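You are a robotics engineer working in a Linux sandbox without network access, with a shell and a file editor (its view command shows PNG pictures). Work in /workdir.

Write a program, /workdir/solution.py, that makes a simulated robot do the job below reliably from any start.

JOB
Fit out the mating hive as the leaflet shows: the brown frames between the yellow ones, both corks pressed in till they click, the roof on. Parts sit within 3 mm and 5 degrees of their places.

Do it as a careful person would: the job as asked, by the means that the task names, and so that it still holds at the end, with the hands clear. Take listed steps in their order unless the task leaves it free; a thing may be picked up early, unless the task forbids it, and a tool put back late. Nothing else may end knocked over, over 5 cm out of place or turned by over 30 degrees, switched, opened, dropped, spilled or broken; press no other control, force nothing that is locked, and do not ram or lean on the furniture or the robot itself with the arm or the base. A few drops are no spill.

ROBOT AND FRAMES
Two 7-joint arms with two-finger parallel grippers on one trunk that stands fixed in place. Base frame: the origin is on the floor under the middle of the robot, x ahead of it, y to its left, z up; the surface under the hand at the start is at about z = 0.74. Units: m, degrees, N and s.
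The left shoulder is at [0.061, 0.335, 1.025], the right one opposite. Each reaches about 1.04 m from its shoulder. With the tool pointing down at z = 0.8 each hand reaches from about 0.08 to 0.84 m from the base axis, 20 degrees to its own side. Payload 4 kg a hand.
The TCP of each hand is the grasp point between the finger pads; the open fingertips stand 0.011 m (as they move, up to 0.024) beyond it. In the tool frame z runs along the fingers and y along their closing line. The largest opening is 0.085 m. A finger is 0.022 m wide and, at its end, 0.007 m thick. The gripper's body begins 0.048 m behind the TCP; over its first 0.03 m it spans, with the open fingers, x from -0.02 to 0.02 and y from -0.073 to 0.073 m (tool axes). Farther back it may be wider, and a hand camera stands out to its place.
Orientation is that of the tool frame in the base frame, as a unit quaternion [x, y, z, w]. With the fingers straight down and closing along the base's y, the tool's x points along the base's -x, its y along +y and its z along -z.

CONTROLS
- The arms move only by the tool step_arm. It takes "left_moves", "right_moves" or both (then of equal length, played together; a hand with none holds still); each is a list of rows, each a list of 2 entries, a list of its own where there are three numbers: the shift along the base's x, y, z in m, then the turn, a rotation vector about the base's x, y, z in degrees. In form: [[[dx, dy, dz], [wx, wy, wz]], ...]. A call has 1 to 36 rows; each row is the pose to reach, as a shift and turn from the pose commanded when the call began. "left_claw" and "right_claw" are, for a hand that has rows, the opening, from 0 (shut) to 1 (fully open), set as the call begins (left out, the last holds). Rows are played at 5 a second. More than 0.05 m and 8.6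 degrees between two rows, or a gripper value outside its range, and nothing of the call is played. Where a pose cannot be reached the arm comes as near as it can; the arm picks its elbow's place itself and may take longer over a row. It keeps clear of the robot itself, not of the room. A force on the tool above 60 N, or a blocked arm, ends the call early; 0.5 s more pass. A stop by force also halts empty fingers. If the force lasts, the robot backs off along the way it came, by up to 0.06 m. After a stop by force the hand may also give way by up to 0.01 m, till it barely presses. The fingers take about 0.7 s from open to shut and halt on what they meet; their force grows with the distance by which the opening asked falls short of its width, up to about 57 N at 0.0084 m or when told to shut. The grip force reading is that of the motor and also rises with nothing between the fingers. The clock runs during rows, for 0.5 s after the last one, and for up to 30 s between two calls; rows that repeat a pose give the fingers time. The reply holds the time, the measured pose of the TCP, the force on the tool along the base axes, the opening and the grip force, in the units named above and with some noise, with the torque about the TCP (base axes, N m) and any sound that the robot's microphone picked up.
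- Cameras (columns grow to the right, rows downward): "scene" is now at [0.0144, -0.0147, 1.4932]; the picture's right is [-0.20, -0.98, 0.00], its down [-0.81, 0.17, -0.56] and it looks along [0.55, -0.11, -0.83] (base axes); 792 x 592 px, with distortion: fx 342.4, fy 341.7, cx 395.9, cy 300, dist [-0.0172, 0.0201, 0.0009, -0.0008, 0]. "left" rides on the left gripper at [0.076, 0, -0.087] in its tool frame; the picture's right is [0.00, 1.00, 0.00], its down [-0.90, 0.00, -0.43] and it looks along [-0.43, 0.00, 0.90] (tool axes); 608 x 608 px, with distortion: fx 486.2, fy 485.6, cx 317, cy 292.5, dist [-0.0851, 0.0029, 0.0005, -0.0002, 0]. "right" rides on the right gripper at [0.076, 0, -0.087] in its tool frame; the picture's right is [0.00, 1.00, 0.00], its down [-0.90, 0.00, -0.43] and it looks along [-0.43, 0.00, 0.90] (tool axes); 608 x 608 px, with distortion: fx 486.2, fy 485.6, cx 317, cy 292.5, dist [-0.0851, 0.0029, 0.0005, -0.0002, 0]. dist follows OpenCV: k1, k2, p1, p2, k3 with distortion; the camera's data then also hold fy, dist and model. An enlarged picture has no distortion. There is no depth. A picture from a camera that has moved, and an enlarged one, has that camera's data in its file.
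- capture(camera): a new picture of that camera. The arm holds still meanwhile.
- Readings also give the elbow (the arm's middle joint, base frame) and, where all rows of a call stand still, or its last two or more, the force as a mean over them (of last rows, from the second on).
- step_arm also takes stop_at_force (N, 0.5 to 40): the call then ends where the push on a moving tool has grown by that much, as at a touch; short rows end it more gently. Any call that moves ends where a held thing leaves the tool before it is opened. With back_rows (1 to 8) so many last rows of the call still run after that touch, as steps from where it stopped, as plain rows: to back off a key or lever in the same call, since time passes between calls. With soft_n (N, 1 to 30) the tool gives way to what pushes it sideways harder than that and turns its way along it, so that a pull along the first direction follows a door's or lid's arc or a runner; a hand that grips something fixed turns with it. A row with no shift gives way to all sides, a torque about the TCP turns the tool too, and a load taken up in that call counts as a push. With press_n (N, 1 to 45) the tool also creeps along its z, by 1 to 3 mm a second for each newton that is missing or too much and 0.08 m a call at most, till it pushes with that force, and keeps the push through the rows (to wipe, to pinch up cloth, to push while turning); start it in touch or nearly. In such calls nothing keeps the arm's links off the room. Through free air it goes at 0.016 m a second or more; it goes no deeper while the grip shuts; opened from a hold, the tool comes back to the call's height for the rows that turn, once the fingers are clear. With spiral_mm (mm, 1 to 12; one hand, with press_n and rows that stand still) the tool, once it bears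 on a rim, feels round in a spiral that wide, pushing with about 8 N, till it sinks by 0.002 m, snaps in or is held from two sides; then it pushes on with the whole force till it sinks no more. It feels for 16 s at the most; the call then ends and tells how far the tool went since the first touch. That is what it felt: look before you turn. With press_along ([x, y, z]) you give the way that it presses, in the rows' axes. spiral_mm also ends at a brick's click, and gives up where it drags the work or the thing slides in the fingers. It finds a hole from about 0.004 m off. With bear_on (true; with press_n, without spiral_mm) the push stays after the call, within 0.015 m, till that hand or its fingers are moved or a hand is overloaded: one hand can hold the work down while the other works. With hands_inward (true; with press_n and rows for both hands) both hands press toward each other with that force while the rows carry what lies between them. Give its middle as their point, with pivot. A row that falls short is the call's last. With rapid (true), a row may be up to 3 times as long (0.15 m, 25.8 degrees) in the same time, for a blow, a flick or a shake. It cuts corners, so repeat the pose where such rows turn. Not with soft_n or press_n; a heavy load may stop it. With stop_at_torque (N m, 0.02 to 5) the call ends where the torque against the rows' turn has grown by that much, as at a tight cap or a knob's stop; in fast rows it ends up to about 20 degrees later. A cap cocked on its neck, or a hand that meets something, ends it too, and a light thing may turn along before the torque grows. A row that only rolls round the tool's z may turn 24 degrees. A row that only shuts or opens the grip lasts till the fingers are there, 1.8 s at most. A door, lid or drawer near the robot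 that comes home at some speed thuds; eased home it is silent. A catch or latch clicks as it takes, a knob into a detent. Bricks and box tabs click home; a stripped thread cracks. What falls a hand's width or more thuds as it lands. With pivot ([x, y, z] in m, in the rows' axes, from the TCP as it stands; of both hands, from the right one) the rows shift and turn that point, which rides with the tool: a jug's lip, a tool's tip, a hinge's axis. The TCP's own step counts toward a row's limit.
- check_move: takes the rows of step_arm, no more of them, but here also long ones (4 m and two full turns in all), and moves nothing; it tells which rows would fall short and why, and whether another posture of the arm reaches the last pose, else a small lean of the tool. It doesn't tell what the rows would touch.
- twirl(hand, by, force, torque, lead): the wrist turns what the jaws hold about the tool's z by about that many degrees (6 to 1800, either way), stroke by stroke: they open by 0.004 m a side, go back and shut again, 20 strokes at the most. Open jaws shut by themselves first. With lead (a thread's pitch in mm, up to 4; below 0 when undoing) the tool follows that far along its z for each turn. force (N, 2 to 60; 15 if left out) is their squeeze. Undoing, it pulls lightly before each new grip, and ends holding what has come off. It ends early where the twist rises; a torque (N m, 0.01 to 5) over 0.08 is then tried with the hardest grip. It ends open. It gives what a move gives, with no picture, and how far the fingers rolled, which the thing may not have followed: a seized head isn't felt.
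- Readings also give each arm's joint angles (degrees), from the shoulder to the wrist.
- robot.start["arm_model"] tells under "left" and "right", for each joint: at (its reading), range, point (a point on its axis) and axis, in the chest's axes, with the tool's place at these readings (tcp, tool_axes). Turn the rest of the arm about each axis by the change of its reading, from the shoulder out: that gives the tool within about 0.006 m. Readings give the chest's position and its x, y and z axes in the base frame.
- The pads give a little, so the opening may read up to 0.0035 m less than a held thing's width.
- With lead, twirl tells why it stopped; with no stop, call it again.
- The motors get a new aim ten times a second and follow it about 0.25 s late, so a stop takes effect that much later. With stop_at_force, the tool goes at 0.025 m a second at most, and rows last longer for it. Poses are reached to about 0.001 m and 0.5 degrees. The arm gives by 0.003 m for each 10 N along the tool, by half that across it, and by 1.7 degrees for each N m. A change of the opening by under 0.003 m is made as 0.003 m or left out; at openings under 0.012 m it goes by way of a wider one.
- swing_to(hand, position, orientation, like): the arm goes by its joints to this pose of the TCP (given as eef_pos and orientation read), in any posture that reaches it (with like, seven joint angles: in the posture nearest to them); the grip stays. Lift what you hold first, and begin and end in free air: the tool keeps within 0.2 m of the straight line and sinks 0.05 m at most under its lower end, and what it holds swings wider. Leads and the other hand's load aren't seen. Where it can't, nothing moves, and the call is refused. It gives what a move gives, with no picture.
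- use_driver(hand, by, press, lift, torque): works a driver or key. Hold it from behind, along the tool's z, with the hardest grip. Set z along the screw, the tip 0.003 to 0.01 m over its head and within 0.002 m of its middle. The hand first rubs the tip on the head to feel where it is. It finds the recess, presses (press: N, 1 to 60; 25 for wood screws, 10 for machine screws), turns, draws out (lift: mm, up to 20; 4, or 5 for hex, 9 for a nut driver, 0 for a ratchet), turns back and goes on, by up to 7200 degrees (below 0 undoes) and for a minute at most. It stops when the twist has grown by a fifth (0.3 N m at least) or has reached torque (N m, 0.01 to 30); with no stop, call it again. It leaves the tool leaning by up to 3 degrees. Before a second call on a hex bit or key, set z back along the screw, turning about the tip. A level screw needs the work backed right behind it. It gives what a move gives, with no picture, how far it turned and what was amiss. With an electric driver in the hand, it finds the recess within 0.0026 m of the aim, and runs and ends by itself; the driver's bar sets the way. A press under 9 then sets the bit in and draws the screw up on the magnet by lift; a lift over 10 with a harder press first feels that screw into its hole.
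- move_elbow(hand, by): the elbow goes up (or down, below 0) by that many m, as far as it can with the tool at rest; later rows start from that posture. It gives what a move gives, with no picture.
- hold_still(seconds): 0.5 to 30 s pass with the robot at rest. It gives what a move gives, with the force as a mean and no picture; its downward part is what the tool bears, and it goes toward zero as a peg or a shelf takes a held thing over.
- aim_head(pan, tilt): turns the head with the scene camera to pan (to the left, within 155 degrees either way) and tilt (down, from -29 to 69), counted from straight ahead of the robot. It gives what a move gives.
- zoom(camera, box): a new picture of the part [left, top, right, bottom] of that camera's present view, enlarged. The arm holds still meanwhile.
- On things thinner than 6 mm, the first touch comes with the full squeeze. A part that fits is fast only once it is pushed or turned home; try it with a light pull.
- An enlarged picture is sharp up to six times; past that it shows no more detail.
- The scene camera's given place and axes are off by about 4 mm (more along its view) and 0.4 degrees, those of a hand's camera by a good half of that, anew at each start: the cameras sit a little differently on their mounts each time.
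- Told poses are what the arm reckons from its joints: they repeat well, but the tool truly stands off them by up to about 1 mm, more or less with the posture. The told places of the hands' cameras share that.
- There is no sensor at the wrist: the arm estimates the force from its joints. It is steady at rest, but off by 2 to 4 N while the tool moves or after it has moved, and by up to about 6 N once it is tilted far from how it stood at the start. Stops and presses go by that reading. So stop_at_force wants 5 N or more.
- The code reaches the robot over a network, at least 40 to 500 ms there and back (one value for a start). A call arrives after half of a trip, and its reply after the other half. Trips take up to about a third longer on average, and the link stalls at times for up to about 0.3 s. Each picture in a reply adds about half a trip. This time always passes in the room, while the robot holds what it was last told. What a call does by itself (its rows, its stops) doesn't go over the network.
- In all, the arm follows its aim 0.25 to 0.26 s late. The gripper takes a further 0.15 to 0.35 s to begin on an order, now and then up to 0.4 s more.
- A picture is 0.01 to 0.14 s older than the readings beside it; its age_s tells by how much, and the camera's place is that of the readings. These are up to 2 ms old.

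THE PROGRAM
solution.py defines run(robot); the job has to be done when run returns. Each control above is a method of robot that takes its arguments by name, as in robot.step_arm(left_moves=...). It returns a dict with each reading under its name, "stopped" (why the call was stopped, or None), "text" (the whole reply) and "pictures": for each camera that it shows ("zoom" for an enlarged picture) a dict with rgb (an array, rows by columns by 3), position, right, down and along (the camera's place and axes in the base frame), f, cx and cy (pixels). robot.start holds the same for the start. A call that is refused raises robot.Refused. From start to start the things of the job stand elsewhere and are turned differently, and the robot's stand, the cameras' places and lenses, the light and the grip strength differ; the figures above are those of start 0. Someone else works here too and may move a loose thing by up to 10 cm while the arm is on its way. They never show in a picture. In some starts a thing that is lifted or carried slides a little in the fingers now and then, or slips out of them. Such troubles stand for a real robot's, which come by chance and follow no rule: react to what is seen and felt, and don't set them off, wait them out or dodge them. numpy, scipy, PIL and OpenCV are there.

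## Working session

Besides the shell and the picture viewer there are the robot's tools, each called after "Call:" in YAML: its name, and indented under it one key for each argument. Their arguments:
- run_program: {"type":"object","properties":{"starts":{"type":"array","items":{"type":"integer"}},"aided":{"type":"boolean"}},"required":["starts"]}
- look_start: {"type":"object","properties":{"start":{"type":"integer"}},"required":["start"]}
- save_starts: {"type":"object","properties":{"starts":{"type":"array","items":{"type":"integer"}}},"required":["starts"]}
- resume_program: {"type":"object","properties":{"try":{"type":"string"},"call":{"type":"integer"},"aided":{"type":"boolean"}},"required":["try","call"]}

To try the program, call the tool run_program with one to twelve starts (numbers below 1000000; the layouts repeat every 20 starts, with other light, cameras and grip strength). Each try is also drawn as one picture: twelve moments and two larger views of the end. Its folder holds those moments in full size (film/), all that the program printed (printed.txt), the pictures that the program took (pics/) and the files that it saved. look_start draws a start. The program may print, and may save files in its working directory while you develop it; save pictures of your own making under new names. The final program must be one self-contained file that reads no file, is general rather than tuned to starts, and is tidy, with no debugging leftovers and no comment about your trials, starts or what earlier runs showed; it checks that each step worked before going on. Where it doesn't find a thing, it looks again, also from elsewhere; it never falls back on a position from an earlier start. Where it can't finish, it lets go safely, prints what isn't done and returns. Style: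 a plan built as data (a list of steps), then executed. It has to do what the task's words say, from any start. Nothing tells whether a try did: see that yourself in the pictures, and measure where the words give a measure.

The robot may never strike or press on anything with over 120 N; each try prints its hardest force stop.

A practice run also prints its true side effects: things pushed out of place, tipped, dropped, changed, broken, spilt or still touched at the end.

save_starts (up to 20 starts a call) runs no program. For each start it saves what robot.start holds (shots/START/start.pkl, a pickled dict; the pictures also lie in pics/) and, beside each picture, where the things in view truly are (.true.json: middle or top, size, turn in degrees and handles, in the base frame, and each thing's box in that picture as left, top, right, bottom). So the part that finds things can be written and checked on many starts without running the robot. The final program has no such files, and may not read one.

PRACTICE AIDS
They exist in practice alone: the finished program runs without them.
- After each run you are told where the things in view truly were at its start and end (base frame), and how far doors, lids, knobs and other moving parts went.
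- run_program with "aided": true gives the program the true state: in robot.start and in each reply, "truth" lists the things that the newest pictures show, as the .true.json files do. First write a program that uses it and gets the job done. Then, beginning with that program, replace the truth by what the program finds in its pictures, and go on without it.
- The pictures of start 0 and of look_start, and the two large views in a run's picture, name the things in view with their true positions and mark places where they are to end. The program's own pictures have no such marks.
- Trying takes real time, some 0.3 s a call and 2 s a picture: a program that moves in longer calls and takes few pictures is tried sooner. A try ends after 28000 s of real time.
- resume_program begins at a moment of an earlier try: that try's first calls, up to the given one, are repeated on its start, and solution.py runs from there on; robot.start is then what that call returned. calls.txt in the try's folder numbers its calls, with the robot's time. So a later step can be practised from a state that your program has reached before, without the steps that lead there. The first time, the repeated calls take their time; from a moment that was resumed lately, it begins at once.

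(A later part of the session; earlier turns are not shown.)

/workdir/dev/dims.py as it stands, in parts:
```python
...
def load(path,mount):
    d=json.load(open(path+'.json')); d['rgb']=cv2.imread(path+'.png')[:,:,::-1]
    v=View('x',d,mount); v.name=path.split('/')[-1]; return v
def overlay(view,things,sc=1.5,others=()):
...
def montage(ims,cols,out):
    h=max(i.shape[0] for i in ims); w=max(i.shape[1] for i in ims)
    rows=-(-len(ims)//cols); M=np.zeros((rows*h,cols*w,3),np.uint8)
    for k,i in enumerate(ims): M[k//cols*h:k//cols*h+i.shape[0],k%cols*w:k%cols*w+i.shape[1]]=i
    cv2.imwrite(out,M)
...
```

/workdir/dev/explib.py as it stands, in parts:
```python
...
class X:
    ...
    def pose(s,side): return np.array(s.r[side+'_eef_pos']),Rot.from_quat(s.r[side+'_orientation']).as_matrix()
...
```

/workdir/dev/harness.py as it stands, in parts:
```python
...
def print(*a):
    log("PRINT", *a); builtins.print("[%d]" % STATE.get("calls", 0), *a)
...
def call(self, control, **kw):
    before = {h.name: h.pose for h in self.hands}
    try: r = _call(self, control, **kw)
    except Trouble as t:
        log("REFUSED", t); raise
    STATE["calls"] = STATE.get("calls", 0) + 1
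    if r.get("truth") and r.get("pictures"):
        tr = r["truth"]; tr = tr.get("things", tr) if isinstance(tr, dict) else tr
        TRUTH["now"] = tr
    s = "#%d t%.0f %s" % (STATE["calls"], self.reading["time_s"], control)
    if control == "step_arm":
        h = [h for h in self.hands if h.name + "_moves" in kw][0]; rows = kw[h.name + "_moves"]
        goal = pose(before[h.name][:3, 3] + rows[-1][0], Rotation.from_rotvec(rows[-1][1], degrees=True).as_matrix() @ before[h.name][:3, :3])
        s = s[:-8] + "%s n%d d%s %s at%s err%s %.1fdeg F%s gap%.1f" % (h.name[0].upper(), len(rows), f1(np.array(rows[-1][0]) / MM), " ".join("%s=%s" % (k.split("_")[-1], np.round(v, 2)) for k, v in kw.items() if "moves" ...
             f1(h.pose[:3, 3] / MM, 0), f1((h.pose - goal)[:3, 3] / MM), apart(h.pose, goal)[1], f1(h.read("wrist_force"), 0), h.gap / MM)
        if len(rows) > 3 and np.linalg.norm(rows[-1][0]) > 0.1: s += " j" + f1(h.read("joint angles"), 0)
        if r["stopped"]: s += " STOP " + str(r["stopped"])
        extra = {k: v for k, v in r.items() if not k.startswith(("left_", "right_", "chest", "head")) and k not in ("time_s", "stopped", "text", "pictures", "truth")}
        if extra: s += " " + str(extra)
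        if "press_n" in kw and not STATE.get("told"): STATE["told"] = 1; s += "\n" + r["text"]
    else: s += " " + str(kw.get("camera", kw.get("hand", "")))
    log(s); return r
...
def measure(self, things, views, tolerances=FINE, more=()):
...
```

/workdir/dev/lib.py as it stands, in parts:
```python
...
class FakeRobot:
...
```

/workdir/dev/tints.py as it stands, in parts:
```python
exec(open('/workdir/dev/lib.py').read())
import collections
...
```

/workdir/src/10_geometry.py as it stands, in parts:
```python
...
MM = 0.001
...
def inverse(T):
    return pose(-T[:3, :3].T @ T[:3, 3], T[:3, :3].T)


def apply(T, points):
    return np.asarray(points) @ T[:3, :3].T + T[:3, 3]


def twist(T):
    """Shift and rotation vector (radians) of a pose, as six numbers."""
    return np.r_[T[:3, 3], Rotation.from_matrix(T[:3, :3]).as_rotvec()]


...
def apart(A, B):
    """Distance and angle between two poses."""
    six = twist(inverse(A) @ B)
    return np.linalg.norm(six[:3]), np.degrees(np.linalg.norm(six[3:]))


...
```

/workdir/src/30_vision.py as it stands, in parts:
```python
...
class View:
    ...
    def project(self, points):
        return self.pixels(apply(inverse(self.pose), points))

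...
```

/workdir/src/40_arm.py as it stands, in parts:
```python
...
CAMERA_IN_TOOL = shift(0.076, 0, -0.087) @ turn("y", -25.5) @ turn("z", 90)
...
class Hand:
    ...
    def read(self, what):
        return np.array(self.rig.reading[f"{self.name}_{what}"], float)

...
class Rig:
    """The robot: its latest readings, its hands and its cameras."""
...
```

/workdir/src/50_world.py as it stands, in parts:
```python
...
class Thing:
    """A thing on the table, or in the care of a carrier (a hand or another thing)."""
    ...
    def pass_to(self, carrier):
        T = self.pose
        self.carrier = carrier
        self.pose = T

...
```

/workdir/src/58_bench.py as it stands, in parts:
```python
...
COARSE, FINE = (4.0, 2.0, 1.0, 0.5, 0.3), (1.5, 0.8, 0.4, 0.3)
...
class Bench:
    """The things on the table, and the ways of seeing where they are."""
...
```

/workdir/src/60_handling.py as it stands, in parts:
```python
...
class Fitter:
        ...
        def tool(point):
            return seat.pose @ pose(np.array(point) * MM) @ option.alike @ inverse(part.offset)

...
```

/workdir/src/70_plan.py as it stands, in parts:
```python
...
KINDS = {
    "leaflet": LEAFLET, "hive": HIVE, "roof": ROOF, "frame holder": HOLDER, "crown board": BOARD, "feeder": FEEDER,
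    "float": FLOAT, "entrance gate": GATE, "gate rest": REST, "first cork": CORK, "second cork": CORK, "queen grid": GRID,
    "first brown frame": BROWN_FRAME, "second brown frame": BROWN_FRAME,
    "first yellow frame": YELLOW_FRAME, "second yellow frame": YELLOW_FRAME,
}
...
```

```bash
cd /workdir && grep -v "capture\|zoom" runs/008_start1/log.txt | sed -n 1,135p | cut -c1-210
```

```text
#1 t7 swing_to left
#2 t14 swing_to right
#3 t15 aim_head 
   search leaflet 0.61 (838,41,740) -82
   search hive 0.72 (470,-31,739) -83
#11 t26 L n20 d(163.5,-602.5,-89.2)  at(443,-53,1031) err(-0.5,0.1,-0.0) 0.4deg F(-1,-0,1) gap85.2 j(19,36,-37,68,9,78,67) {"left joints allow a turn about the tool's z of": [140.0, -270.0]}
#13 t29 L n12 d(28.2,4.8,0.0)  at(472,-47,1031) err(1.3,0.6,0.8) 0.6deg F(-1,0,-1) gap85.2 {"left joints allow a turn about the tool's z of": [210.0, -210.0]}
#15 t33 L n12 d(1.2,27.4,-0.8)  at(473,-21,1030) err(-0.5,-0.6,-0.9) 0.2deg F(-0,-2,-0) gap85.2 {"left joints allow a turn about the tool's z of": [280.0, -140.0]}
   fit0 tol8 hive 0.75 mv1.7/0.3 e(1.3,-0.2,0.1)/-0.4
   fit1 tol0.3 hive 0.76 mv0.0/0.0 e(1.2,-0.2,0.1)/-0.4
   fit2 tol0.3 hive 0.72 mv0.1/0.0 e(1.3,-0.2,0.0)/-0.4
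   fit3 tol0.3 hive 0.75 mv0.1/0.0 e(1.3,-0.2,0.1)/-0.4
   fit4 tol8 hive 0.60 mv1.7/0.3 e(33.0,3.5,0.1)/-0.4
   fit5 tol0.3 hive 0.61 mv0.0/0.0 e(33.0,3.5,0.1)/-0.4
   fit6 tol0.3 hive 0.57 mv0.1/0.0 e(33.1,3.5,0.0)/-0.4
   fit7 tol0.3 hive 0.62 mv0.1/0.0 e(33.0,3.4,0.1)/-0.4
#17 t38 L n18 d(-193.0,570.6,90.3)  at(280,550,1120) err(-0.3,0.3,0.1) 0.1deg F(-0,-1,1) gap85.2 j(5,-2,49,94,2,87,24) {"left joints allow a turn about the tool's z of": [210.0, -200.0]}
#18 t42 swing_to left
#19 t46 R n16 d(193.4,503.7,-88.5)  at(473,-46,1032) err(0.0,0.3,-0.3) 0.4deg F(1,0,-0) gap85.2 j(22,29,-34,76,28,80,-95) {"right joints allow a turn about the tool's z of": [90.0, -300.0]}
#21 t48 swing_to left
#22 t51 R n12 d(0.2,27.9,0.5)  at(473,-18,1032) err(-0.2,0.3,-0.2) 0.6deg F(1,-1,-0) gap85.2 {"right joints allow a turn about the tool's z of": [170.0, -230.0]}
#24 t53 swing_to left
#25 t56 R n12 d(-26.9,7.3,0.1)  at(447,-11,1032) err(0.2,-0.3,0.3) 0.4deg F(1,-0,0) gap85.2 {"right joints allow a turn about the tool's z of": [260.0, -150.0]}
   fit8 tol8 hive 0.72 mv1.9/0.2 e(3.0,0.6,0.0)/-0.3
   fit9 tol0.3 hive 0.71 mv0.1/0.1 e(2.9,0.5,-0.0)/-0.3
   fit10 tol0.3 hive 0.73 mv0.2/0.0 e(2.9,0.6,0.1)/-0.3
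   fit11 tol0.3 hive 0.72 mv0.2/0.0 e(3.0,0.5,0.0)/-0.3
   fit12 tol8 hive 0.59 mv1.9/0.1 e(34.7,4.3,0.1)/-0.3
   fit13 tol0.3 hive 0.57 mv0.2/0.1 e(34.6,4.3,-0.0)/-0.2
   fit14 tol0.3 hive 0.62 mv0.2/0.1 e(34.7,4.4,0.1)/-0.3
   fit15 tol0.3 hive 0.60 mv0.2/0.0 e(34.7,4.2,0.1)/-0.3
#27 t59 swing_to left
#28 t64 R n19 d(-166.8,-538.9,87.8)  at(279,-551,1120) err(-0.6,-0.7,-0.4) 0.2deg F(0,-1,0) gap85.2 j(-117,22,-99,92,21,92,-2) {"right joints allow a turn about the tool's z of": [200.0, -210.0]}
#29 t69 swing_to right
   search roof 0.57 (380,-335,740) 78
   search frame holder 0.66 (566,261,740) -86
   search crown board 0.70 (668,-367,740) 83
   search feeder 0.57 (483,493,740) 89
   search float 0.70 (346,392,740) 137
   search entrance gate 0.66 (407,293,744) -69
   search gate rest 0.60 (362,166,740) 90
   search first cork 0.75 (292,12,740) 0
   search second cork 0.73 (305,-88,740) 0
===== entrance gate
  > take left tilt 8 strain 0.1 crowd 0.0 drop 0 swivel 0
#31 t94 swing_to right
#32 t95 L n1 d(0.0,0.0,0.0) claw=0.75 at(280,550,1120) err(0.0,0.0,0.0) 0.0deg F(1,-2,2) gap64.3 {"left joints allow a turn about the tool's z of": [150.0, -200.0]}
#33 t98 L n11 d(90.7,-271.5,-197.7)  at(370,278,922) err(-0.2,-0.3,-0.8) 0.3deg F(-1,-1,-0) gap64.3 j(2,16,-4,115,-3,57,-26) {"left joints allow a turn about the tool's z of": [290.0, -160.0]}
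   fit16 tol1.5 entrance gate 0.81 mv2.3/0.2 e(1.0,-0.8,0.6)/-0.3
#35 t106 L n36 d(-1.4,-1.3,-122.7) force=8.0 at(369,277,799) err(0.2,0.3,0.4) 0.3deg F(-2,-1,1) gap64.3 j(2,30,-4,124,-3,33,-24) {"left joints allow a turn about the tool's z of": [280.0, -220.0]}
#36 t107 L n1 d(-0.0,-0.0,-1.5) force=8.0 at(369,277,799) err(0.1,0.0,0.8) 0.0deg F(-1,-0,-0) gap64.3 {"left joints allow a turn about the tool's z of": [270.0, -220.0]}
   fit17 tol1.5 entrance gate 0.79 mv0.3/0.0 e(1.0,-0.7,0.9)/-0.3
#38 t111 L n15 d(-0.3,-0.3,-25.9) force=8.0 at(369,277,772) err(-0.0,0.3,-0.4) 0.3deg F(-1,-0,1) gap64.3 {"left joints allow a turn about the tool's z of": [270.0, -220.0]}
#39 t113 L n1 d(0.0,0.0,0.0) claw=0.0 at(369,277,772) err(0.0,0.0,0.1) 0.1deg F(-1,-0,1) gap49.9 {"left joints allow a turn about the tool's z of": [270.0, -220.0]}
#40 t115 L n5 d(0.0,0.0,20.0)  at(369,277,793) err(-0.1,0.1,0.2) 0.0deg F(-1,-1,-0) gap49.9 {"left joints allow a turn about the tool's z of": [270.0, -220.0]}
#41 t117 L n7 d(0.0,0.0,130.0)  at(369,277,923) err(0.4,-0.1,0.4) 0.0deg F(-0,0,-0) gap49.9 j(3,15,-4,115,-3,57,-26) {"left joints allow a turn about the tool's z of": [290.0, -160.0]}
#42 t120 L n12 d(50.9,-252.2,126.4)  at(420,25,1049) err(-0.4,-0.3,-0.0) 0.1deg F(-1,2,-0) gap49.9 j(11,14,-5,106,-49,58,-79) {"left joints allow a turn about the tool's z of": [360.0, -100.0]}
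   fit18 tol1.5 entrance gate 0.74 mv1.8/0.1 e(0.2,-0.6,1.1)/0.1 inhand(-1.5,0.7,0.6,-0.0,-0.0,-0.1)
#45 t122 L n1 d(-0.3,1.8,-0.5)  at(420,27,1048) err(0.3,0.2,-0.8) 0.2deg F(-2,2,1) gap49.9 {"left joints allow a turn about the tool's z of": [360.0, -100.0]}
#46 t124 R n1 d(0.0,0.0,0.0) claw=0.31 at(280,-550,1120) err(0.0,0.1,0.0) 0.0deg F(-0,-2,0) gap26.0 {"right joints allow a turn about the tool's z of": [200.0, -150.0]}
#47 t128 R n15 d(140.1,483.5,-7.4)  at(420,-66,1112) err(0.0,0.0,0.2) 0.3deg F(1,-1,1) gap26.0 j(-22,12,-36,98,-38,66,-90) {"right joints allow a turn about the tool's z of": [90.0, -360.0]}
#48 t129 R n3 d(0.0,33.8,-37.0)  at(420,-32,1075) err(-0.2,0.5,-0.2) 0.2deg F(0,0,-0) gap26.0 {"right joints allow a turn about the tool's z of": [90.0, -360.0]}
   fit19 tol1.5 entrance gate 0.58 mv0.4/0.2 e(0.3,-0.7,1.3)/0.2 inhand(-1.9,0.6,0.8,-0.1,0.1,-0.1)
#51 t131 R n1 d(0.8,-0.6,-0.2)  at(421,-34,1076) err(0.4,-1.4,1.2) 0.4deg F(1,-0,0) gap26.0 {"right joints allow a turn about the tool's z of": [90.0, -360.0]}
#52 t131 R n1 d(-0.4,1.4,-1.2)  at(421,-32,1074) err(0.0,1.0,-1.0) 0.4deg F(2,-0,-0) gap26.0 {"right joints allow a turn about the tool's z of": [90.0, -360.0]}
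#53 t132 R n1 d(-0.0,-1.0,1.0)  at(421,-33,1075) err(0.5,-0.2,0.3) 0.5deg F(1,-0,1) gap26.0 {"right joints allow a turn about the tool's z of": [90.0, -360.0]}
#54 t133 R n1 d(-0.5,0.2,-0.3)  at(420,-33,1075) err(-0.7,-0.7,0.1) 0.3deg F(1,-0,1) gap26.0 {"right joints allow a turn about the tool's z of": [90.0, -360.0]}
#55 t137 R n16 d(0.6,21.0,-22.2) force=8.0 at(421,-12,1053) err(0.3,0.4,0.2) 0.3deg F(1,-0,0) gap26.0 {"right joints allow a turn about the tool's z of": [90.0, -360.0]}
#56 t139 R n1 d(0.0,0.0,0.0) claw=0.0 at(420,-12,1053) err(-0.3,-0.1,0.0) 0.1deg F(0,-1,0) gap13.9 {"right joints allow a turn about the tool's z of": [90.0, -360.0]}
#57 t140 L n1 d(0.0,0.0,0.0) claw=0.75 at(420,27,1048) err(-0.1,0.0,0.0) 0.0deg F(-2,1,-0) gap64.8 {"left joints allow a turn about the tool's z of": [360.0, -100.0]}
#58 t142 L n5 d(0.1,47.3,51.6)  at(420,74,1100) err(-0.2,-0.1,-0.0) 0.2deg F(-3,3,-1) gap64.8 {"left joints allow a turn about the tool's z of": [260.0, -90.0]}
#59 t146 L n15 d(-139.7,475.8,19.9)  at(280,550,1119) err(-0.5,0.0,-0.7) 0.4deg F(-0,-2,1) gap64.8 j(-24,-1,21,94,0,87,25) {"left joints allow a turn about the tool's z of": [150.0, -200.0]}
#60 t148 swing_to left
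  > put right tilt 10 strain 0.1 crowd 0.7 drop 0 swivel 0
#61 t150 swing_to left
#62 t158 R n36 d(-47.9,0.5,-73.4)  at(372,-11,979) err(-0.4,0.3,-0.6) 0.3deg F(-0,-1,0) gap13.9 {"right joints allow a turn about the tool's z of": [300.0, -100.0]}
#63 t159 R n2 d(-1.4,0.0,-32.1)  at(371,-12,947) err(-0.3,-0.5,-0.1) 0.1deg F(0,-2,0) gap13.9 {"right joints allow a turn about the tool's z of": [350.0, -100.0]}
   fit20 tol1.5 entrance gate 0.57 mv2.9/0.4 e(1.8,0.3,0.4)/-0.4 inhand(-2.5,-0.2,1.3,0.1,-0.3,-0.1)
   fit21 tol1.5 hive 0.75 mv0.2/0.1 e(3.2,0.6,0.0)/-0.3
   fit22 tol0.8 hive 0.75 mv0.3/0.0 e(3.1,0.9,0.0)/-0.3 | entrance gate 0.57 mv0.0/0.0 e(1.7,0.2,0.3)/-0.4 inhand(-2.5,-0.3,1.4,0.1,-0.3,-0.0)
#66 t160 R n1 d(-1.9,0.6,1.6)  at(370,-10,949) err(1.2,0.5,0.7) 0.2deg F(-0,-2,0) gap13.9 {"right joints allow a turn about the tool's z of": [350.0, -100.0]}
#67 t161 R n1 d(-1.2,-0.5,-0.7)  at(368,-11,948) err(-0.5,0.3,-0.8) 0.2deg F(-1,-1,1) gap13.9 {"right joints allow a turn about the tool's z of": [350.0, -100.0]}
#68 t162 R n1 d(0.5,-0.3,0.8)  at(369,-11,949) err(-0.2,-0.4,0.5) 0.4deg F(0,-2,-1) gap13.9 {"right joints allow a turn about the tool's z of": [350.0, -100.0]}
   fit23 tol1.5 entrance gate 0.59 mv0.5/0.3 e(1.9,0.5,0.6)/-0.1 inhand(-2.0,-0.3,1.1,0.3,-0.4,0.1)
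   fit24 tol1.5 hive 0.74 mv0.6/0.0 e(3.1,0.3,0.1)/-0.3
   fit25 tol0.8 hive 0.74 mv0.3/0.0 e(3.1,0.6,0.1)/-0.3 | entrance gate 0.59 mv0.1/0.0 e(1.8,0.4,0.5)/-0.2 inhand(-1.9,-0.3,1.1,0.3,-0.4,0.1)
#71 t164 R n1 d(0.8,0.1,-0.5)  at(370,-11,949) err(0.3,-0.1,0.5) 0.2deg F(-0,-2,-0) gap13.9 {"right joints allow a turn about the tool's z of": [350.0, -100.0]}
#72 t165 R n1 d(-0.3,0.1,-0.5)  at(370,-11,948) err(0.3,0.0,-0.9) 0.3deg F(-0,-1,0) gap13.9 {"right joints allow a turn about the tool's z of": [350.0, -100.0]}
#73 t166 R n1 d(-0.3,-0.0,0.9)  at(369,-12,949) err(-0.6,-0.4,0.3) 0.6deg F(-0,-3,-0) gap13.9 {"right joints allow a turn about the tool's z of": [350.0, -100.0]}
#74 t167 R n1 d(0.6,0.4,-0.3)  at(370,-11,949) err(0.4,0.3,0.1) 0.2deg F(-1,-3,0) gap13.9 {"right joints allow a turn about the tool's z of": [350.0, -100.0]}
#75 t173 R n28 d(7.8,0.6,-82.1) force=8.0 at(377,-10,866) err(-0.8,0.8,-0.4) 0.3deg F(1,-2,-0) gap13.9 {"right joints allow a turn about the tool's z of": [360.0, -100.0]}
   fit26 tol1.5 entrance gate 0.57 mv0.4/0.4 e(2.4,1.4,0.4)/-0.0 inhand(-2.4,-0.3,1.4,0.1,-0.0,0.0)
   fit27 tol1.5 hive 0.74 mv0.7/0.1 e(3.6,0.8,-0.1)/-0.3
   fit28 tol0.8 hive 0.74 mv0.3/0.0 e(3.5,1.1,-0.1)/-0.3 | entrance gate 0.57 mv0.1/0.1 e(2.3,1.3,0.5)/-0.1 inhand(-2.3,-0.3,1.3,0.2,-0.0,0.1)
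#78 t175 R n1 d(0.7,-0.3,0.2)  at(377,-11,866) err(-0.5,-0.7,-0.0) 0.3deg F(-2,-2,-0) gap13.9 {"right joints allow a turn about the tool's z of": [360.0, -100.0]}
#79 t176 R n1 d(0.5,0.7,0.0)  at(378,-10,867) err(-0.0,-0.4,0.3) 0.4deg F(-2,-3,-1) gap13.9 {"right joints allow a turn about the tool's z of": [360.0, -100.0]}
#80 t177 R n1 d(0.0,0.4,-0.3)  at(378,-10,866) err(0.2,0.4,0.1) 0.4deg F(-3,-3,0) gap13.9 {"right joints allow a turn about the tool's z of": [360.0, -100.0]}
#81 t182 R n19 d(-0.1,-0.4,-43.6) force=8.0 at(378,-10,824) err(0.4,0.1,1.3) 0.5deg F(-1,-1,2) gap13.9 {"right joints allow a turn about the tool's z of": [360.0, -100.0]}
#82 t183 R n1 d(0.0,0.0,0.0) claw=0.21 at(378,-10,823) err(0.1,-0.2,-1.4) 0.0deg F(-0,-0,-1) gap17.5 {"right joints allow a turn about the tool's z of": [360.0, -100.0]}
#83 t184 R n5 d(0.0,0.0,20.0)  at(378,-10,843) err(0.3,0.2,0.4) 0.2deg F(-0,-1,-1) gap17.5 {"right joints allow a turn about the tool's z of": [360.0, -100.0]}
#84 t186 R n4 d(0.0,0.0,60.0)  at(379,-10,903) err(0.2,-0.5,-0.1) 0.1deg F(0,-1,0) gap17.5 {"right joints allow a turn about the tool's z of": [360.0, -100.0]}
   fit29 tol1.5 hive 0.74 mv1.5/0.2 e(3.0,1.1,0.1)/0.6 | entrance gate 0.41 mv0.4/0.7 e(1.8,0.2,-0.3)/0.5
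   fit30 tol4 hive 0.74 mv1.5/0.2 e(3.0,1.1,0.1)/0.6 | entrance gate 0.41 mv0.5/0.6 e(1.8,0.2,-0.3)/0.6
===== done entrance gate True miss 2.0 mm 0.6 deg
===== queen grid
  > take left tilt 10 strain 0.0 crowd 0.0 drop 0 swivel 0
#87 t194 R n29 d(-98.6,-539.7,217.0)  at(279,-549,1120) err(-0.6,0.8,-0.1) 0.2deg F(-1,-1,-0) gap17.5 j(-122,14,-92,92,14,89,9) {"right joints allow a turn about the tool's z of": [200.0, -210.0]}
#88 t199 swing_to right
#89 t201 L n1 d(0.0,0.0,0.0) claw=0.26 at(280,550,1120) err(0.0,0.0,0.0) 0.3deg F(-0,-1,1) gap21.6 {"left joints allow a turn about the tool's z of": [150.0, -200.0]}
#90 t204 L n15 d(295.8,-389.3,-112.3)  at(576,161,1008) err(-0.2,0.1,-0.2) 0.3deg F(-0,-2,0) gap21.6 j(14,42,-2,53,-3,94,-20) {"left joints allow a turn about the tool's z of": [220.0, -170.0]}
   fit31 tol1.5 frame holder 0.54 mv1.9/0.1 e(-0.1,1.0,0.1)/0.3 | queen grid 0.79 mv1.8/0.6 e(1.3,-0.3,0.2)/0.2
   fit32 tol4 frame holder 0.54 mv1.9/0.2 e(-0.0,1.0,0.1)/0.2 | queen grid 0.79 mv1.8/0.5 e(1.2,-0.3,0.2)/0.2
   search frame holder 0.49 (566,239,740) 94
#92 t214 L n35 d(-1.7,-1.4,-112.6) force=8.0 at(574,159,895) err(-0.0,-0.2,0.3) 0.4deg F(0,-0,2) gap21.6 j(14,45,-2,67,-3,76,-20) {"left joints allow a turn about the tool's z of": [230.0, -180.0]}
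   fit33 tol1.5 frame holder 0.58 mv0.4/0.1 e(-0.1,0.6,0.0)/0.2 | queen grid 0.65 mv0.6/0.3 e(1.0,-0.5,0.7)/0.1
#94 t216 L n1 d(-0.1,0.2,0.1)  at(574,159,895) err(-0.1,0.2,-0.1) 0.5deg F(-0,-1,2) gap21.6 {"left joints allow a turn about the tool's z of": [230.0, -180.0]}
#95 t216 L n1 d(0.1,-0.2,0.1)  at(574,160,895) err(0.0,0.3,-0.2) 0.3deg F(0,-1,0) gap21.6 {"left joints allow a turn about the tool's z of": [230.0, -180.0]}
#96 t220 L n15 d(-0.0,-0.3,-24.8) force=8.0 at(574,159,871) err(0.3,-0.1,0.5) 0.4deg F(-0,-1,2) gap21.6 {"left joints allow a turn about the tool's z of": [230.0, -180.0]}
#97 t221 L n1 d(0.0,0.0,0.0) claw=0.0 at(574,159,871) err(0.1,0.1,-0.1) 0.0deg F(-0,-1,2) gap7.9 {"left joints allow a turn about the tool's z of": [230.0, -180.0]}
#98 t223 L n5 d(0.0,0.0,20.0)  at(574,159,891) err(-0.1,0.1,0.0) 0.2deg F(1,-1,-1) gap7.9 {"left joints allow a turn about the tool's z of": [230.0, -180.0]}
#99 t225 L n6 d(0.0,0.0,118.0)  at(574,159,1008) err(0.1,-0.2,-0.3) 0.2deg F(0,-2,-0) gap7.9 j(15,41,-2,54,-3,93,-21) {"left joints allow a turn about the tool's z of": [220.0, -170.0]}
  > put left tilt 10 strain 0.0 crowd 0.0 drop 0 swivel 0
#100 t227 swing_to right
#101 t233 L n25 d(-96.8,-235.2,-8.4)  at(477,-76,999) err(-0.1,0.2,-0.8) 0.2deg F(-1,-2,-1) gap7.9 j(31,40,-36,66,32,78,108) {"left joints allow a turn about the tool's z of": [80.0, -330.0]}
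   fit34 tol1.5 queen grid 0.66 mv2.6/0.3 e(1.4,0.1,-0.0)/-0.4 inhand(-2.2,-0.5,0.7,0.0,-0.3,-0.2)
   fit35 tol1.5 hive 0.74 mv1.6/0.1 e(1.7,0.1,0.1)/0.5
   fit36 tol0.8 hive 0.74 mv0.5/0.0 e(1.6,0.6,0.1)/0.5 | queen grid 0.66 mv0.2/0.1 e(1.2,0.0,0.1)/-0.4 inhand(-2.1,-0.5,0.6,0.1,-0.2,-0.2)
#104 t234 L n1 d(-3.1,-0.5,1.0)  at(474,-76,1001) err(-0.5,0.0,0.6) 0.6deg F(-2,-2,-0) gap7.9 {"left joints allow a turn about the tool's z of": [80.0, -330.0]}
#105 t235 L n1 d(0.5,-0.0,-0.6)  at(475,-77,1000) err(0.9,-0.3,-0.0) 0.4deg F(-1,0,0) gap7.9 {"left joints allow a turn about the tool's z of": [80.0, -330.0]}
#106 t236 L n1 d(-0.9,0.3,0.0)  at(474,-76,1000) err(-0.2,-0.2,0.1) 0.3deg F(-1,-1,-0) gap7.9 {"left joints allow a turn about the tool's z of": [80.0, -330.0]}
#107 t237 L n1 d(0.2,0.2,-0.1)  at(474,-76,1000) err(-0.2,0.2,0.1) 0.6deg F(1,-1,0) gap7.9 {"left joints allow a turn about the tool's z of": [80.0, -330.0]}
   fit37 tol1.5 queen grid 0.66 mv0.6/0.2 e(1.8,0.4,0.9)/0.1 inhand(-2.5,-0.5,0.9,0.1,-0.3,-0.1)
   fit38 tol1.5 hive 0.73 mv0.3/0.0 e(1.8,0.4,0.1)/0.5
   fit39 tol0.8 hive 0.73 mv0.5/0.0 e(1.7,0.9,0.1)/0.5 | queen grid 0.66 mv0.2/0.0 e(1.9,0.4,0.7)/0.1 inhand(-2.5,-0.5,1.1,0.1,-0.3,-0.1)
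#110 t239 L n1 d(-0.3,-0.1,0.3)  at(474,-76,1001) err(0.3,0.4,0.6) 0.5deg F(-1,-0,-2) gap7.9 {"left joints allow a turn about the tool's z of": [80.0, -330.0]}
```

```bash
cd /workdir && export OMP_NUM_THREADS=1 OPENBLAS_NUM_THREADS=1 && sed -i 's/if not k.startswith(("left_", "right_", "chest", "head"))/if not k.startswith(("left", "right", "chest", "head"))/' dev/harness.py && cat >> dev/lib.py <<'EOF'
class Run:
    def __init__(s,name):
        s.dir=glob.glob(f'/workdir/runs/{name}*')[0]; d=pickle.load(open(s.dir+'/fits.pkl','rb')); s.fits,s.pics=d['fits'],d['pics']
        s.files=sorted([f[:-4] for f in glob.glob(s.dir+'/pics/*.png') if '/000_' not in f],key=lambda f:int(f.split('/')[-1].split('_')[0]))
        rb=FakeRobot(); rb.start=pickle.load(open('/workdir/shots/0/start.pkl','rb')); rb.start['chest position']=s.pics[0]['reading']['chest position']; s.rig=Rig(rb)
    def view(s,i,nudge=None,error=None,cast=None):
        f=s.files[i]; d=json.load(open(f+'.json')); d['rgb']=cv2.imread(f+'.png')[:,:,::-1]; s.rig.reading=s.pics[i]['reading']
        v=s.rig.view(s.pics[i]['camera'],d); v.name='%s #%d'%(f.split('/')[-1],s.pics[i]['call'])
        if nudge is not None: v.nudge=nudge; v.mount.error=error; v.mount.cast=cast
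        return v
    def fit(s,n,key='state'):
        F=s.fits[n]; V=[s.view(*x) for x in F['views']]; th={}
        for name,T,c,lie in F[key]:
            th[name]=t=Thing(name,KINDS[name]); t.offset=T; t.lie=lie
        for name,T,c,lie in F[key]:
            if c in th: th[name].pass_to(th[c])
            elif c:
                h=[h for h in s.rig.hands if h.name==c][0]; th[name].pass_to(h); k=KINDS[name]
                g=min(k.grasps,key=lambda g:(lambda a:a[0]/MM+a[1])(apart(inverse(g.tool),th[name].offset))); h.grip=NS(grasp=g,part=th[name])
        return Bench(s.rig,list(th.values())),[th[n] for n in F['names']],V
EOF
cat > dev/show.py <<'EOF'
# show.py run cols size fit[:view]... -> /tmp/show.png (crop round the fitted things)
exec(open('/workdir/dev/lib.py').read())
R=Run(sys.argv[1]); cols=int(sys.argv[2]); size=int(sys.argv[3]); ims=[]
for a in sys.argv[4:]:
    if a[0]=='p':
        i=min(range(len(R.pics)),key=lambda i:abs(R.pics[i]['call']-int(a[1:]))); v=R.view(i); im=cv2.imread(R.files[i]+'.png'); k=size/max(im.shape[:2]); im=cv2.resize(im,None,fx=k,fy=k,interpolation=cv2.INTER_AREA); cv2.putText(im,v.name,(4,14),0,0.5,(0,255,255),1); ims.append(im); continue
    n,_,k=a.partition(':'); b,things,V=R.fit(int(n))
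    for v in ([V[int(k)]] if k else V):
        px=v.project(apply(things[-1].pose,things[-1].shape.corners)); lo=np.clip(px.min(0)-25,0,v.size-40); hi=np.clip(px.max(0)+25,40,v.size); sc=min(4,size/(hi-lo).max())
        im=overlay(v,things,sc,[t for t in b.things if t not in things]); lo,hi=(lo*sc).astype(int),(hi*sc).astype(int)
        im=im[lo[1]:hi[1],lo[0]:hi[0]].copy(); cv2.putText(im,f'fit{n} '+v.name,(4,14),0,0.5,(0,255,255),1); ims.append(im)
montage(ims,cols,'/tmp/show.png')
EOF
python3 dev/show.py 008 3 520 33 39 17 28; grep -v "capture\|zoom" runs/008_start1/log.txt | sed -n 136,235p | sed 's/{"[a-z]* joints allow.*//' | grep -v " n1 d.*[0-9])  at" | cut -c1-190
```

```text
#114 t246 L n15 d(0.7,-0.1,-23.8) force=8.0 at(474,-76,976) err(0.7,-0.1,-0.4) 0.2deg F(-2,1,1) gap7.9 
   fit40 tol1.5 queen grid 0.66 mv0.3/0.1 e(2.2,0.6,0.5)/-0.4 inhand(-2.2,-0.6,1.2,0.1,-0.3,-0.0)
   fit41 tol1.5 hive 0.73 mv0.7/0.0 e(1.8,0.2,0.2)/0.5
   fit42 tol0.8 hive 0.73 mv0.6/0.0 e(1.6,0.7,0.3)/0.5 | queen grid 0.65 mv0.5/0.2 e(1.7,0.5,0.8)/-0.4 inhand(-2.0,-0.6,0.9,0.1,-0.1,-0.0)
#120 t257 L n33 d(0.6,0.6,-106.3) force=8.0 at(475,-75,871) err(0.8,0.8,1.0) 0.2deg F(-1,0,5) gap7.9 j(31,46,-33,79,37,60,100) 
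#121 t258 L n1 d(0.0,0.0,0.0) claw=0.14 at(475,-75,870) err(-0.2,0.0,-1.1) 0.0deg F(-1,-2,0) gap11.5 
#122 t260 L n5 d(0.0,0.0,20.0)  at(474,-76,890) err(-0.4,-0.2,0.2) 0.1deg F(-3,-2,-2) gap11.5 
#123 t261 L n4 d(0.0,0.0,60.0)  at(474,-75,950) err(-0.2,0.3,0.0) 0.0deg F(-1,0,1) gap11.5 
   fit43 tol1.5 hive 0.72 mv0.4/0.0 e(1.8,0.4,0.2)/-0.5 | queen grid 0.69 mv1.2/0.2 e(2.0,-0.3,-0.0)/-0.4
===== done queen grid True miss 1.0 mm 0.2 deg
===== feeder
  > take left tilt 0 strain 0.0 crowd 0.0 drop 0 swivel 0
#126 t264 swing_to right
#127 t265 L n1 d(0.0,0.0,0.0) claw=0.16 at(474,-75,950) err(0.0,-0.1,0.0) 0.0deg F(-1,0,1) gap14.9 
#128 t269 L n17 d(-21.3,569.0,48.3)  at(453,494,998) err(0.2,0.3,-0.0) 0.4deg F(0,-2,-0) gap14.9 j(-34,19,-16,93,5,68,109) 
   fit44 tol1.5 feeder 0.60 mv3.1/0.1 e(0.3,-1.1,-0.4)/0.3
#130 t278 L n36 d(-2.0,-2.7,-124.0) force=8.0 at(451,491,874) err(0.1,-0.6,0.2) 0.3deg F(-1,0,1) gap14.9 j(-32,28,-14,105,9,48,104) 
#131 t279 L n1 d(-0.0,-0.0,-1.5) force=8.0 at(452,491,873) err(0.2,-0.1,0.2) 0.0deg F(-1,-0,1) gap14.9 
   fit45 tol1.5 feeder 0.56 mv1.1/0.1 e(0.7,-0.3,0.1)/0.2
#134 t284 L n15 d(0.2,-0.6,-25.2) force=8.0 at(451,492,847) err(-0.2,-0.4,-0.6) 0.3deg F(0,-2,3) gap14.9 
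#135 t285 L n1 d(0.0,0.0,0.0) claw=0.0 at(452,492,847) err(0.1,0.0,-0.1) 0.0deg F(0,-1,2) gap4.0 
#136 t287 L n5 d(0.0,0.0,20.0)  at(451,492,868) err(-0.1,0.2,0.7) 0.0deg F(-0,-2,-1) gap4.0 
#137 t289 L n7 d(0.0,0.0,129.9)  at(452,492,998) err(0.3,-0.3,-0.3) 0.0deg F(-2,0,0) gap4.0 j(-35,19,-16,93,6,68,108) 
  > put left tilt 0 strain 0.0 crowd 0.0 drop 0 swivel 0
#138 t290 swing_to right
#139 t295 L n18 d(1.3,-603.2,-17.6)  at(453,-112,980) err(0.0,-0.5,0.2) 0.3deg F(-1,-1,-1) gap4.0 j(38,44,-23,57,16,82,26) 
   fit46 tol1.5 feeder 0.54 mv0.8/0.4 e(0.3,-0.1,0.1)/-0.6 inhand(-0.2,-0.5,-0.7,-0.2,-0.3,0.3)
   fit47 tol4 feeder 0.54 mv0.8/0.4 e(0.3,-0.1,0.1)/-0.6 inhand(-0.2,-0.5,-0.7,-0.2,-0.3,0.3)
   fit48 tol4 feeder 0.54 mv5.6/0.4 e(0.3,-0.1,0.1)/-0.6 inhand(-0.2,-0.5,-0.7,-0.2,-0.3,0.3)
   fit49 tol4 feeder 0.54 mv5.4/7.3 e(0.3,-0.1,0.1)/-0.6 inhand(-0.2,-0.5,-0.7,-0.2,-0.3,0.3)
   fit50 tol4 feeder 0.54 mv4.9/6.7 e(0.3,-0.1,0.1)/-0.6 inhand(-0.2,-0.5,-0.7,-0.2,-0.3,0.3)
   fit51 tol4 feeder 0.54 mv5.3/0.4 e(0.3,-0.1,0.1)/-0.6 inhand(-0.2,-0.5,-0.7,-0.2,-0.3,0.3)
   fit52 tol4 feeder 0.54 mv4.8/0.4 e(0.3,-0.1,0.1)/-0.6 inhand(-0.2,-0.5,-0.7,-0.2,-0.3,0.3)
   fit53 tol4 feeder 0.54 mv11.3/14.3 e(0.3,-0.1,0.1)/-0.6 inhand(-0.2,-0.5,-0.7,-0.2,-0.3,0.3)
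   fit54 tol4 feeder 0.54 mv10.8/13.7 e(0.3,-0.1,0.1)/-0.6 inhand(-0.2,-0.5,-0.7,-0.2,-0.3,0.3)
   fit55 tol1.5 hive 0.73 mv0.4/0.1 e(1.6,0.2,-0.0)/-0.4
   fit56 tol0.8 hive 0.73 mv0.6/0.0 e(1.0,0.2,-0.2)/-0.4 | feeder 0.54 mv0.1/0.0 e(0.3,-0.1,0.1)/-0.6 inhand(-0.1,-0.5,-0.8,-0.2,-0.3,0.3)
#146 t309 L n36 d(0.3,-0.5,-120.0) force=8.0 at(451,-112,859) err(0.0,0.1,1.1) 0.2deg F(1,-0,4) gap4.0 j(38,49,-22,69,18,64,23) 
#147 t310 L n1 d(0.0,0.0,0.0) claw=0.09 at(451,-112,858) err(-0.3,0.1,-1.0) 0.0deg F(-0,-1,1) gap7.9 
#148 t312 L n5 d(0.0,0.0,20.0)  at(451,-112,878) err(0.2,-0.9,-0.1) 0.0deg F(-2,-3,-1) gap7.9 
#149 t314 L n4 d(0.0,0.0,60.0)  at(451,-112,939) err(-0.6,0.7,0.7) 0.0deg F(0,-0,1) gap7.9 
   fit57 tol1.5 hive 0.74 mv0.9/0.1 e(1.8,0.5,0.1)/-0.5 | feeder 0.60 mv0.8/0.4 e(1.5,-0.6,-0.3)/-0.5
===== done feeder True miss 0.9 mm 0.4 deg
===== float
  > take left tilt 10 strain 0.0 crowd 0.0 drop 0 swivel 0
#152 t316 swing_to right
#153 t318 L n1 d(0.0,0.0,0.0) claw=0.33 at(451,-112,939) err(-0.1,0.0,0.0) 0.0deg F(0,-0,1) gap28.1 
#154 t322 L n15 d(-103.3,501.8,62.6)  at(348,390,1001) err(0.2,-0.2,-0.3) 0.3deg F(-1,0,-1) gap28.1 j(-8,6,-5,110,8,71,44) 
   fit58 tol1.5 float 0.67 mv2.8/0.3 e(0.5,-0.5,-0.1)/0.4
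#156 t330 L n36 d(-2.2,-1.6,-123.4) force=8.0 at(346,389,877) err(0.0,0.1,-0.7) 0.4deg F(-0,-0,2) gap28.1 j(-7,18,-4,123,12,47,38) 
#157 t331 L n1 d(-0.0,-0.0,-1.5) force=8.0 at(346,389,876) err(0.2,0.0,0.9) 0.2deg F(0,-0,3) gap28.1 
   fit59 tol1.5 float 0.64 mv0.1/0.2 e(0.5,-0.4,-0.0)/0.3
#159 t335 L n15 d(-0.2,-0.1,-25.1) force=8.0 at(345,388,850) err(-0.2,0.0,-0.9) 0.2deg F(-0,-1,1) gap28.1 
#160 t336 L n1 d(0.0,0.0,0.0) claw=0.0 at(345,388,851) err(0.0,0.0,0.7) 0.1deg F(0,-0,1) gap13.9 
#161 t338 L n5 d(0.0,0.0,20.0)  at(345,388,871) err(-0.3,-0.1,0.0) 0.0deg F(-1,-1,0) gap13.9 
#162 t340 L n7 d(0.0,0.0,130.1)  at(345,389,1001) err(-0.1,0.2,0.3) 0.0deg F(-0,-0,-0) gap13.9 j(-9,6,-5,110,8,71,44) 
  > put left tilt 10 strain 0.1 crowd 0.2 drop 0 swivel 0
#163 t342 swing_to right
#164 t346 L n20 d(137.5,-493.3,-10.1)  at(483,-105,992) err(-0.0,-0.4,0.9) 0.5deg F(-0,-1,2) gap13.9 j(46,37,7,64,-12,71,-134) 
   fit60 tol1.5 float 0.65 mv2.0/0.5 e(1.0,-0.9,0.9)/-0.2 inhand(-1.8,0.2,0.0,-0.5,-0.2,-0.2)
   fit61 tol1.5 hive 0.75 mv0.6/0.0 e(1.4,0.1,-0.2)/-0.5 | feeder 0.47 mv0.7/0.9 e(1.1,-0.4,-0.8)/-0.5
   fit62 tol4 hive 0.75 mv0.6/0.0 e(1.4,0.1,-0.2)/-0.5 | feeder 0.47 mv0.7/0.8 e(1.1,-0.5,-0.8)/-0.6
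   fit63 tol0.8 hive 0.75 mv0.2/0.0 e(1.2,0.1,-0.2)/-0.5 | feeder 0.45 mv0.3/0.3 e(0.9,-0.2,-0.9)/-0.6 | float 0.64 mv0.1/0.1 e(1.0,-0.9,0.9)/-0.2 inhand(-1.9,0.2,0.0,-0.5,-0.1,-0.2)
   fit64 tol1.5 float 0.64 mv0.7/0.3 e(0.5,-0.5,1.6)/-0.4 inhand(-2.0,0.2,-0.6,-0.3,-0.4,-0.2)
   fit65 tol1.5 hive 0.74 mv0.3/0.0 e(1.4,-0.2,-0.2)/-0.4 | feeder 0.44 mv0.1/0.4 e(0.9,-0.1,-1.0)/-0.6
   fit66 tol4 hive 0.74 mv0.3/0.0 e(1.4,-0.2,-0.2)/-0.4 | feeder 0.45 mv0.1/0.4 e(0.9,-0.2,-1.0)/-0.6
   fit67 tol0.8 hive 0.74 mv0.2/0.0 e(1.2,-0.2,-0.2)/-0.4 | feeder 0.44 mv0.3/0.2 e(0.7,0.0,-1.0)/-0.6 | float 0.65 mv0.7/0.2 e(0.5,-0.9,1.0)/-0.4 inhand(-2.5,0.2,-0.0,-0.3,-0.2,-0.2)
#173 t357 L n14 d(-0.2,0.2,-20.9) force=8.0 at(483,-108,969) err(-0.1,-0.6,-1.2) 0.2deg F(-0,0,2) gap13.9 
   fit68 tol1.5 float 0.64 mv0.8/0.3 e(0.9,-1.0,0.5)/0.4 inhand(-2.0,0.3,-0.8,-0.4,-0.4,-0.4)
   fit69 tol1.5 hive 0.74 mv0.5/0.0 e(1.6,-0.1,0.2)/-0.4 | feeder 0.43 mv0.7/0.1 e(1.1,0.2,-0.4)/-0.6
   fit70 tol4 hive 0.75 mv0.6/0.0 e(1.6,-0.1,0.2)/-0.5 | feeder 0.43 mv0.9/0.5 e(1.0,0.6,-0.3)/-0.7
   fit71 tol0.8 hive 0.75 mv0.3/0.0 e(1.3,-0.1,0.2)/-0.5 | feeder 0.43 mv0.3/0.3 e(0.7,0.4,-0.3)/-0.6 | float 0.63 mv0.1/0.1 e(0.9,-0.9,0.5)/0.4 inhand(-1.9,0.3,-0.8,-0.5,-0.4,-0.4)
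#179 t369 L n33 d(-1.5,2.6,-105.4) force=8.0 at(481,-105,868) err(-0.5,-0.3,3.4) 0.3deg F(-3,2,7) gap13.9 j(46,45,7,73,-13,57,-131) 
#180 t371 L n1 d(0.0,0.0,0.0) claw=0.21 at(481,-105,868) err(0.0,0.1,0.0) 0.2deg F(-1,1,1) gap18.0 
#181 t372 L n5 d(0.0,0.0,20.0)  at(481,-105,884) err(0.0,-0.1,-3.8) 0.1deg F(-2,-1,-0) gap18.0 
#182 t374 L n4 d(0.0,0.0,60.0)  at(481,-105,944) err(0.1,0.1,0.3) 0.2deg F(0,-1,0) gap18.0 
   fit72 tol1.5 hive 0.74 mv0.4/0.0 e(1.7,-0.2,0.2)/-0.5 | feeder 0.47 mv0.5/0.2 e(1.2,0.2,-0.3)/0.3 | float 0.20 mv1.4/0.6 e(0.9,0.1,-0.6)/-0.6
   fit73 tol4 hive 0.74 mv0.4/0.0 e(1.7,-0.2,0.2)/-0.5 | feeder 0.47 mv0.5/0.2 e(1.2,0.2,-0.3)/0.3 | float 0.20 mv1.4/0.6 e(0.9,0.1,-0.6)/-0.6
PRINT float: the float is not where it was
#185 t380 L n20 d(-201.3,655.1,175.7)  at(280,550,1120) err(-0.3,0.5,0.1) 0.2deg F(-1,1,2) gap18.0 j(-6,-2,39,94,1,87,24) 
#186 t383 swing_to left
#187 t385 swing_to right
```

View /tmp/show.png

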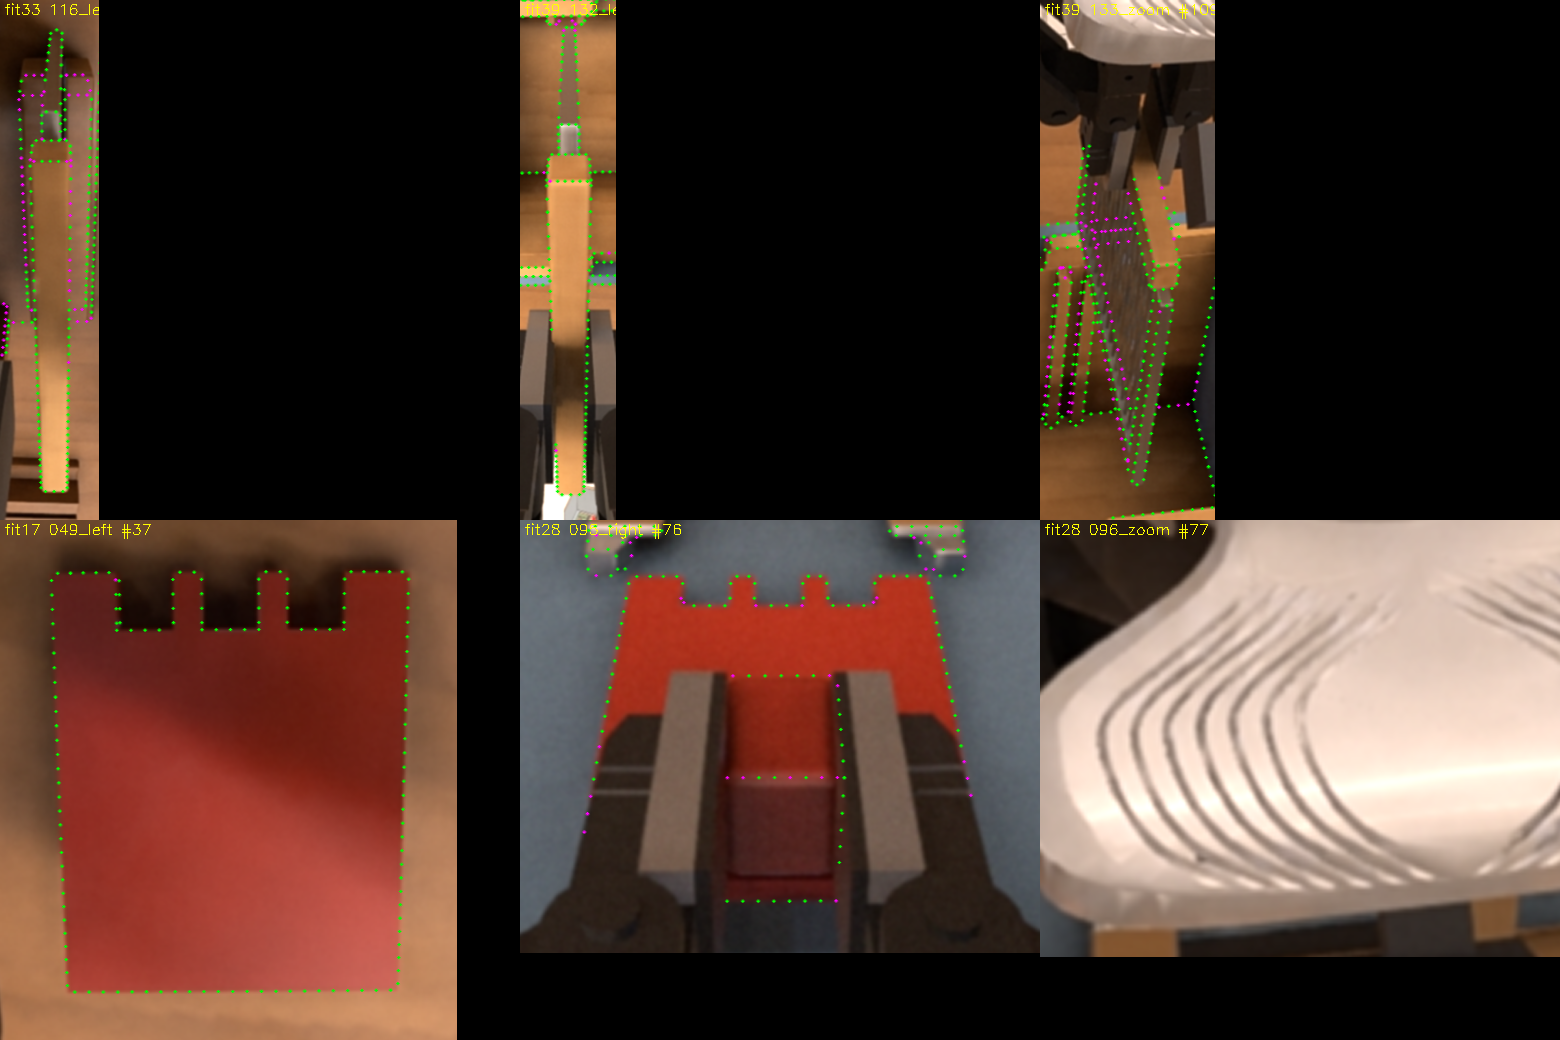

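```bash
cd /workdir && export OMP_NUM_THREADS=1 OPENBLAS_NUM_THREADS=1 && cat > /tmp/a.py <<'EOF'
exec(open('/workdir/dev/lib.py').read())
R=Run('008')
def inhand(t):
    g=t.carrier.grip.grasp; s=twist(inverse(g.pinch)@g.tool@t.offset@g.pinch); return np.r_[s[:3]/MM,np.degrees(s[3:])].round(1)
for n in (18,34,40,46,60):
    for k in (0,1):
        b,th,V=R.fit(n); sc=b.measure(th,[V[k]],COARSE); print(n,V[k].camera,np.round(sc,2),inhand(th[0]))
for n in (3,11,18): 
    b,th,V=R.fit(n)
    for v in V: s=twist(v.mount.error); print(v.camera,(s[:3]/MM).round(2),np.degrees(s[3:]).round(2), (twist(inverse(R.rig.hands[v.camera=='right'].pose@CAMERA_IN_TOOL)@v.told)*1000).round(1) if v.camera!='scene' else '')
EOF
python3 /tmp/a.py; python3 dev/show.py 008 3 500 72 p158 60:0 60:1 73:0
```

```text
18 left [0.76] [-1.6  0.6  0.9  0.  -0.1 -0.1]
18 scene [0.71] [-1.5  0.1 -1.2  0.  -0.   0. ]
34 left [0.73] [-2.1 -0.5  0.8 -0.  -0.2 -0.2]
34 scene [0.61] [-2.1 -0.  -0.7  0.1 -0.3 -0.2]
40 left [0.7] [-2.2 -0.6  1.4 -0.  -0.4 -0. ]
40 scene [0.61] [-1.8 -0.  -0.8  0.2 -0.3 -0.1]
46 left [0.61] [-0.1 -0.4 -0.7 -0.3 -0.3  0.3]
46 scene [0.43] [-0.9 -0.1 -2.4  0.2 -0.2  0.2]
60 left [0.64] [-2.2  0.2  0.6 -0.3 -0.1 -0.2]
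60 scene [0.74] [-0.9  0.1 -1.7 -0.3  0.   0.1]
left [ 0.47 -1.28  1.73] [0.01 0.18 0.03] [ 1.4 -0.1 -1.1 -0.3 -0.3  0.6]
right [-0.48 -2.14  1.18] [-0.06 -0.07 -0.01] [ 1.6  1.1 -0.1 -0.3 -0.3  2.5]
left [ 0.47 -1.28  1.73] [0.01 0.18 0.03] [ 1.2  1.2  0.6  0.2 -0.3  0.6]
scene [ 1.33 -3.02 -0.16] [ 0.02 -0.15  0.29] 
```

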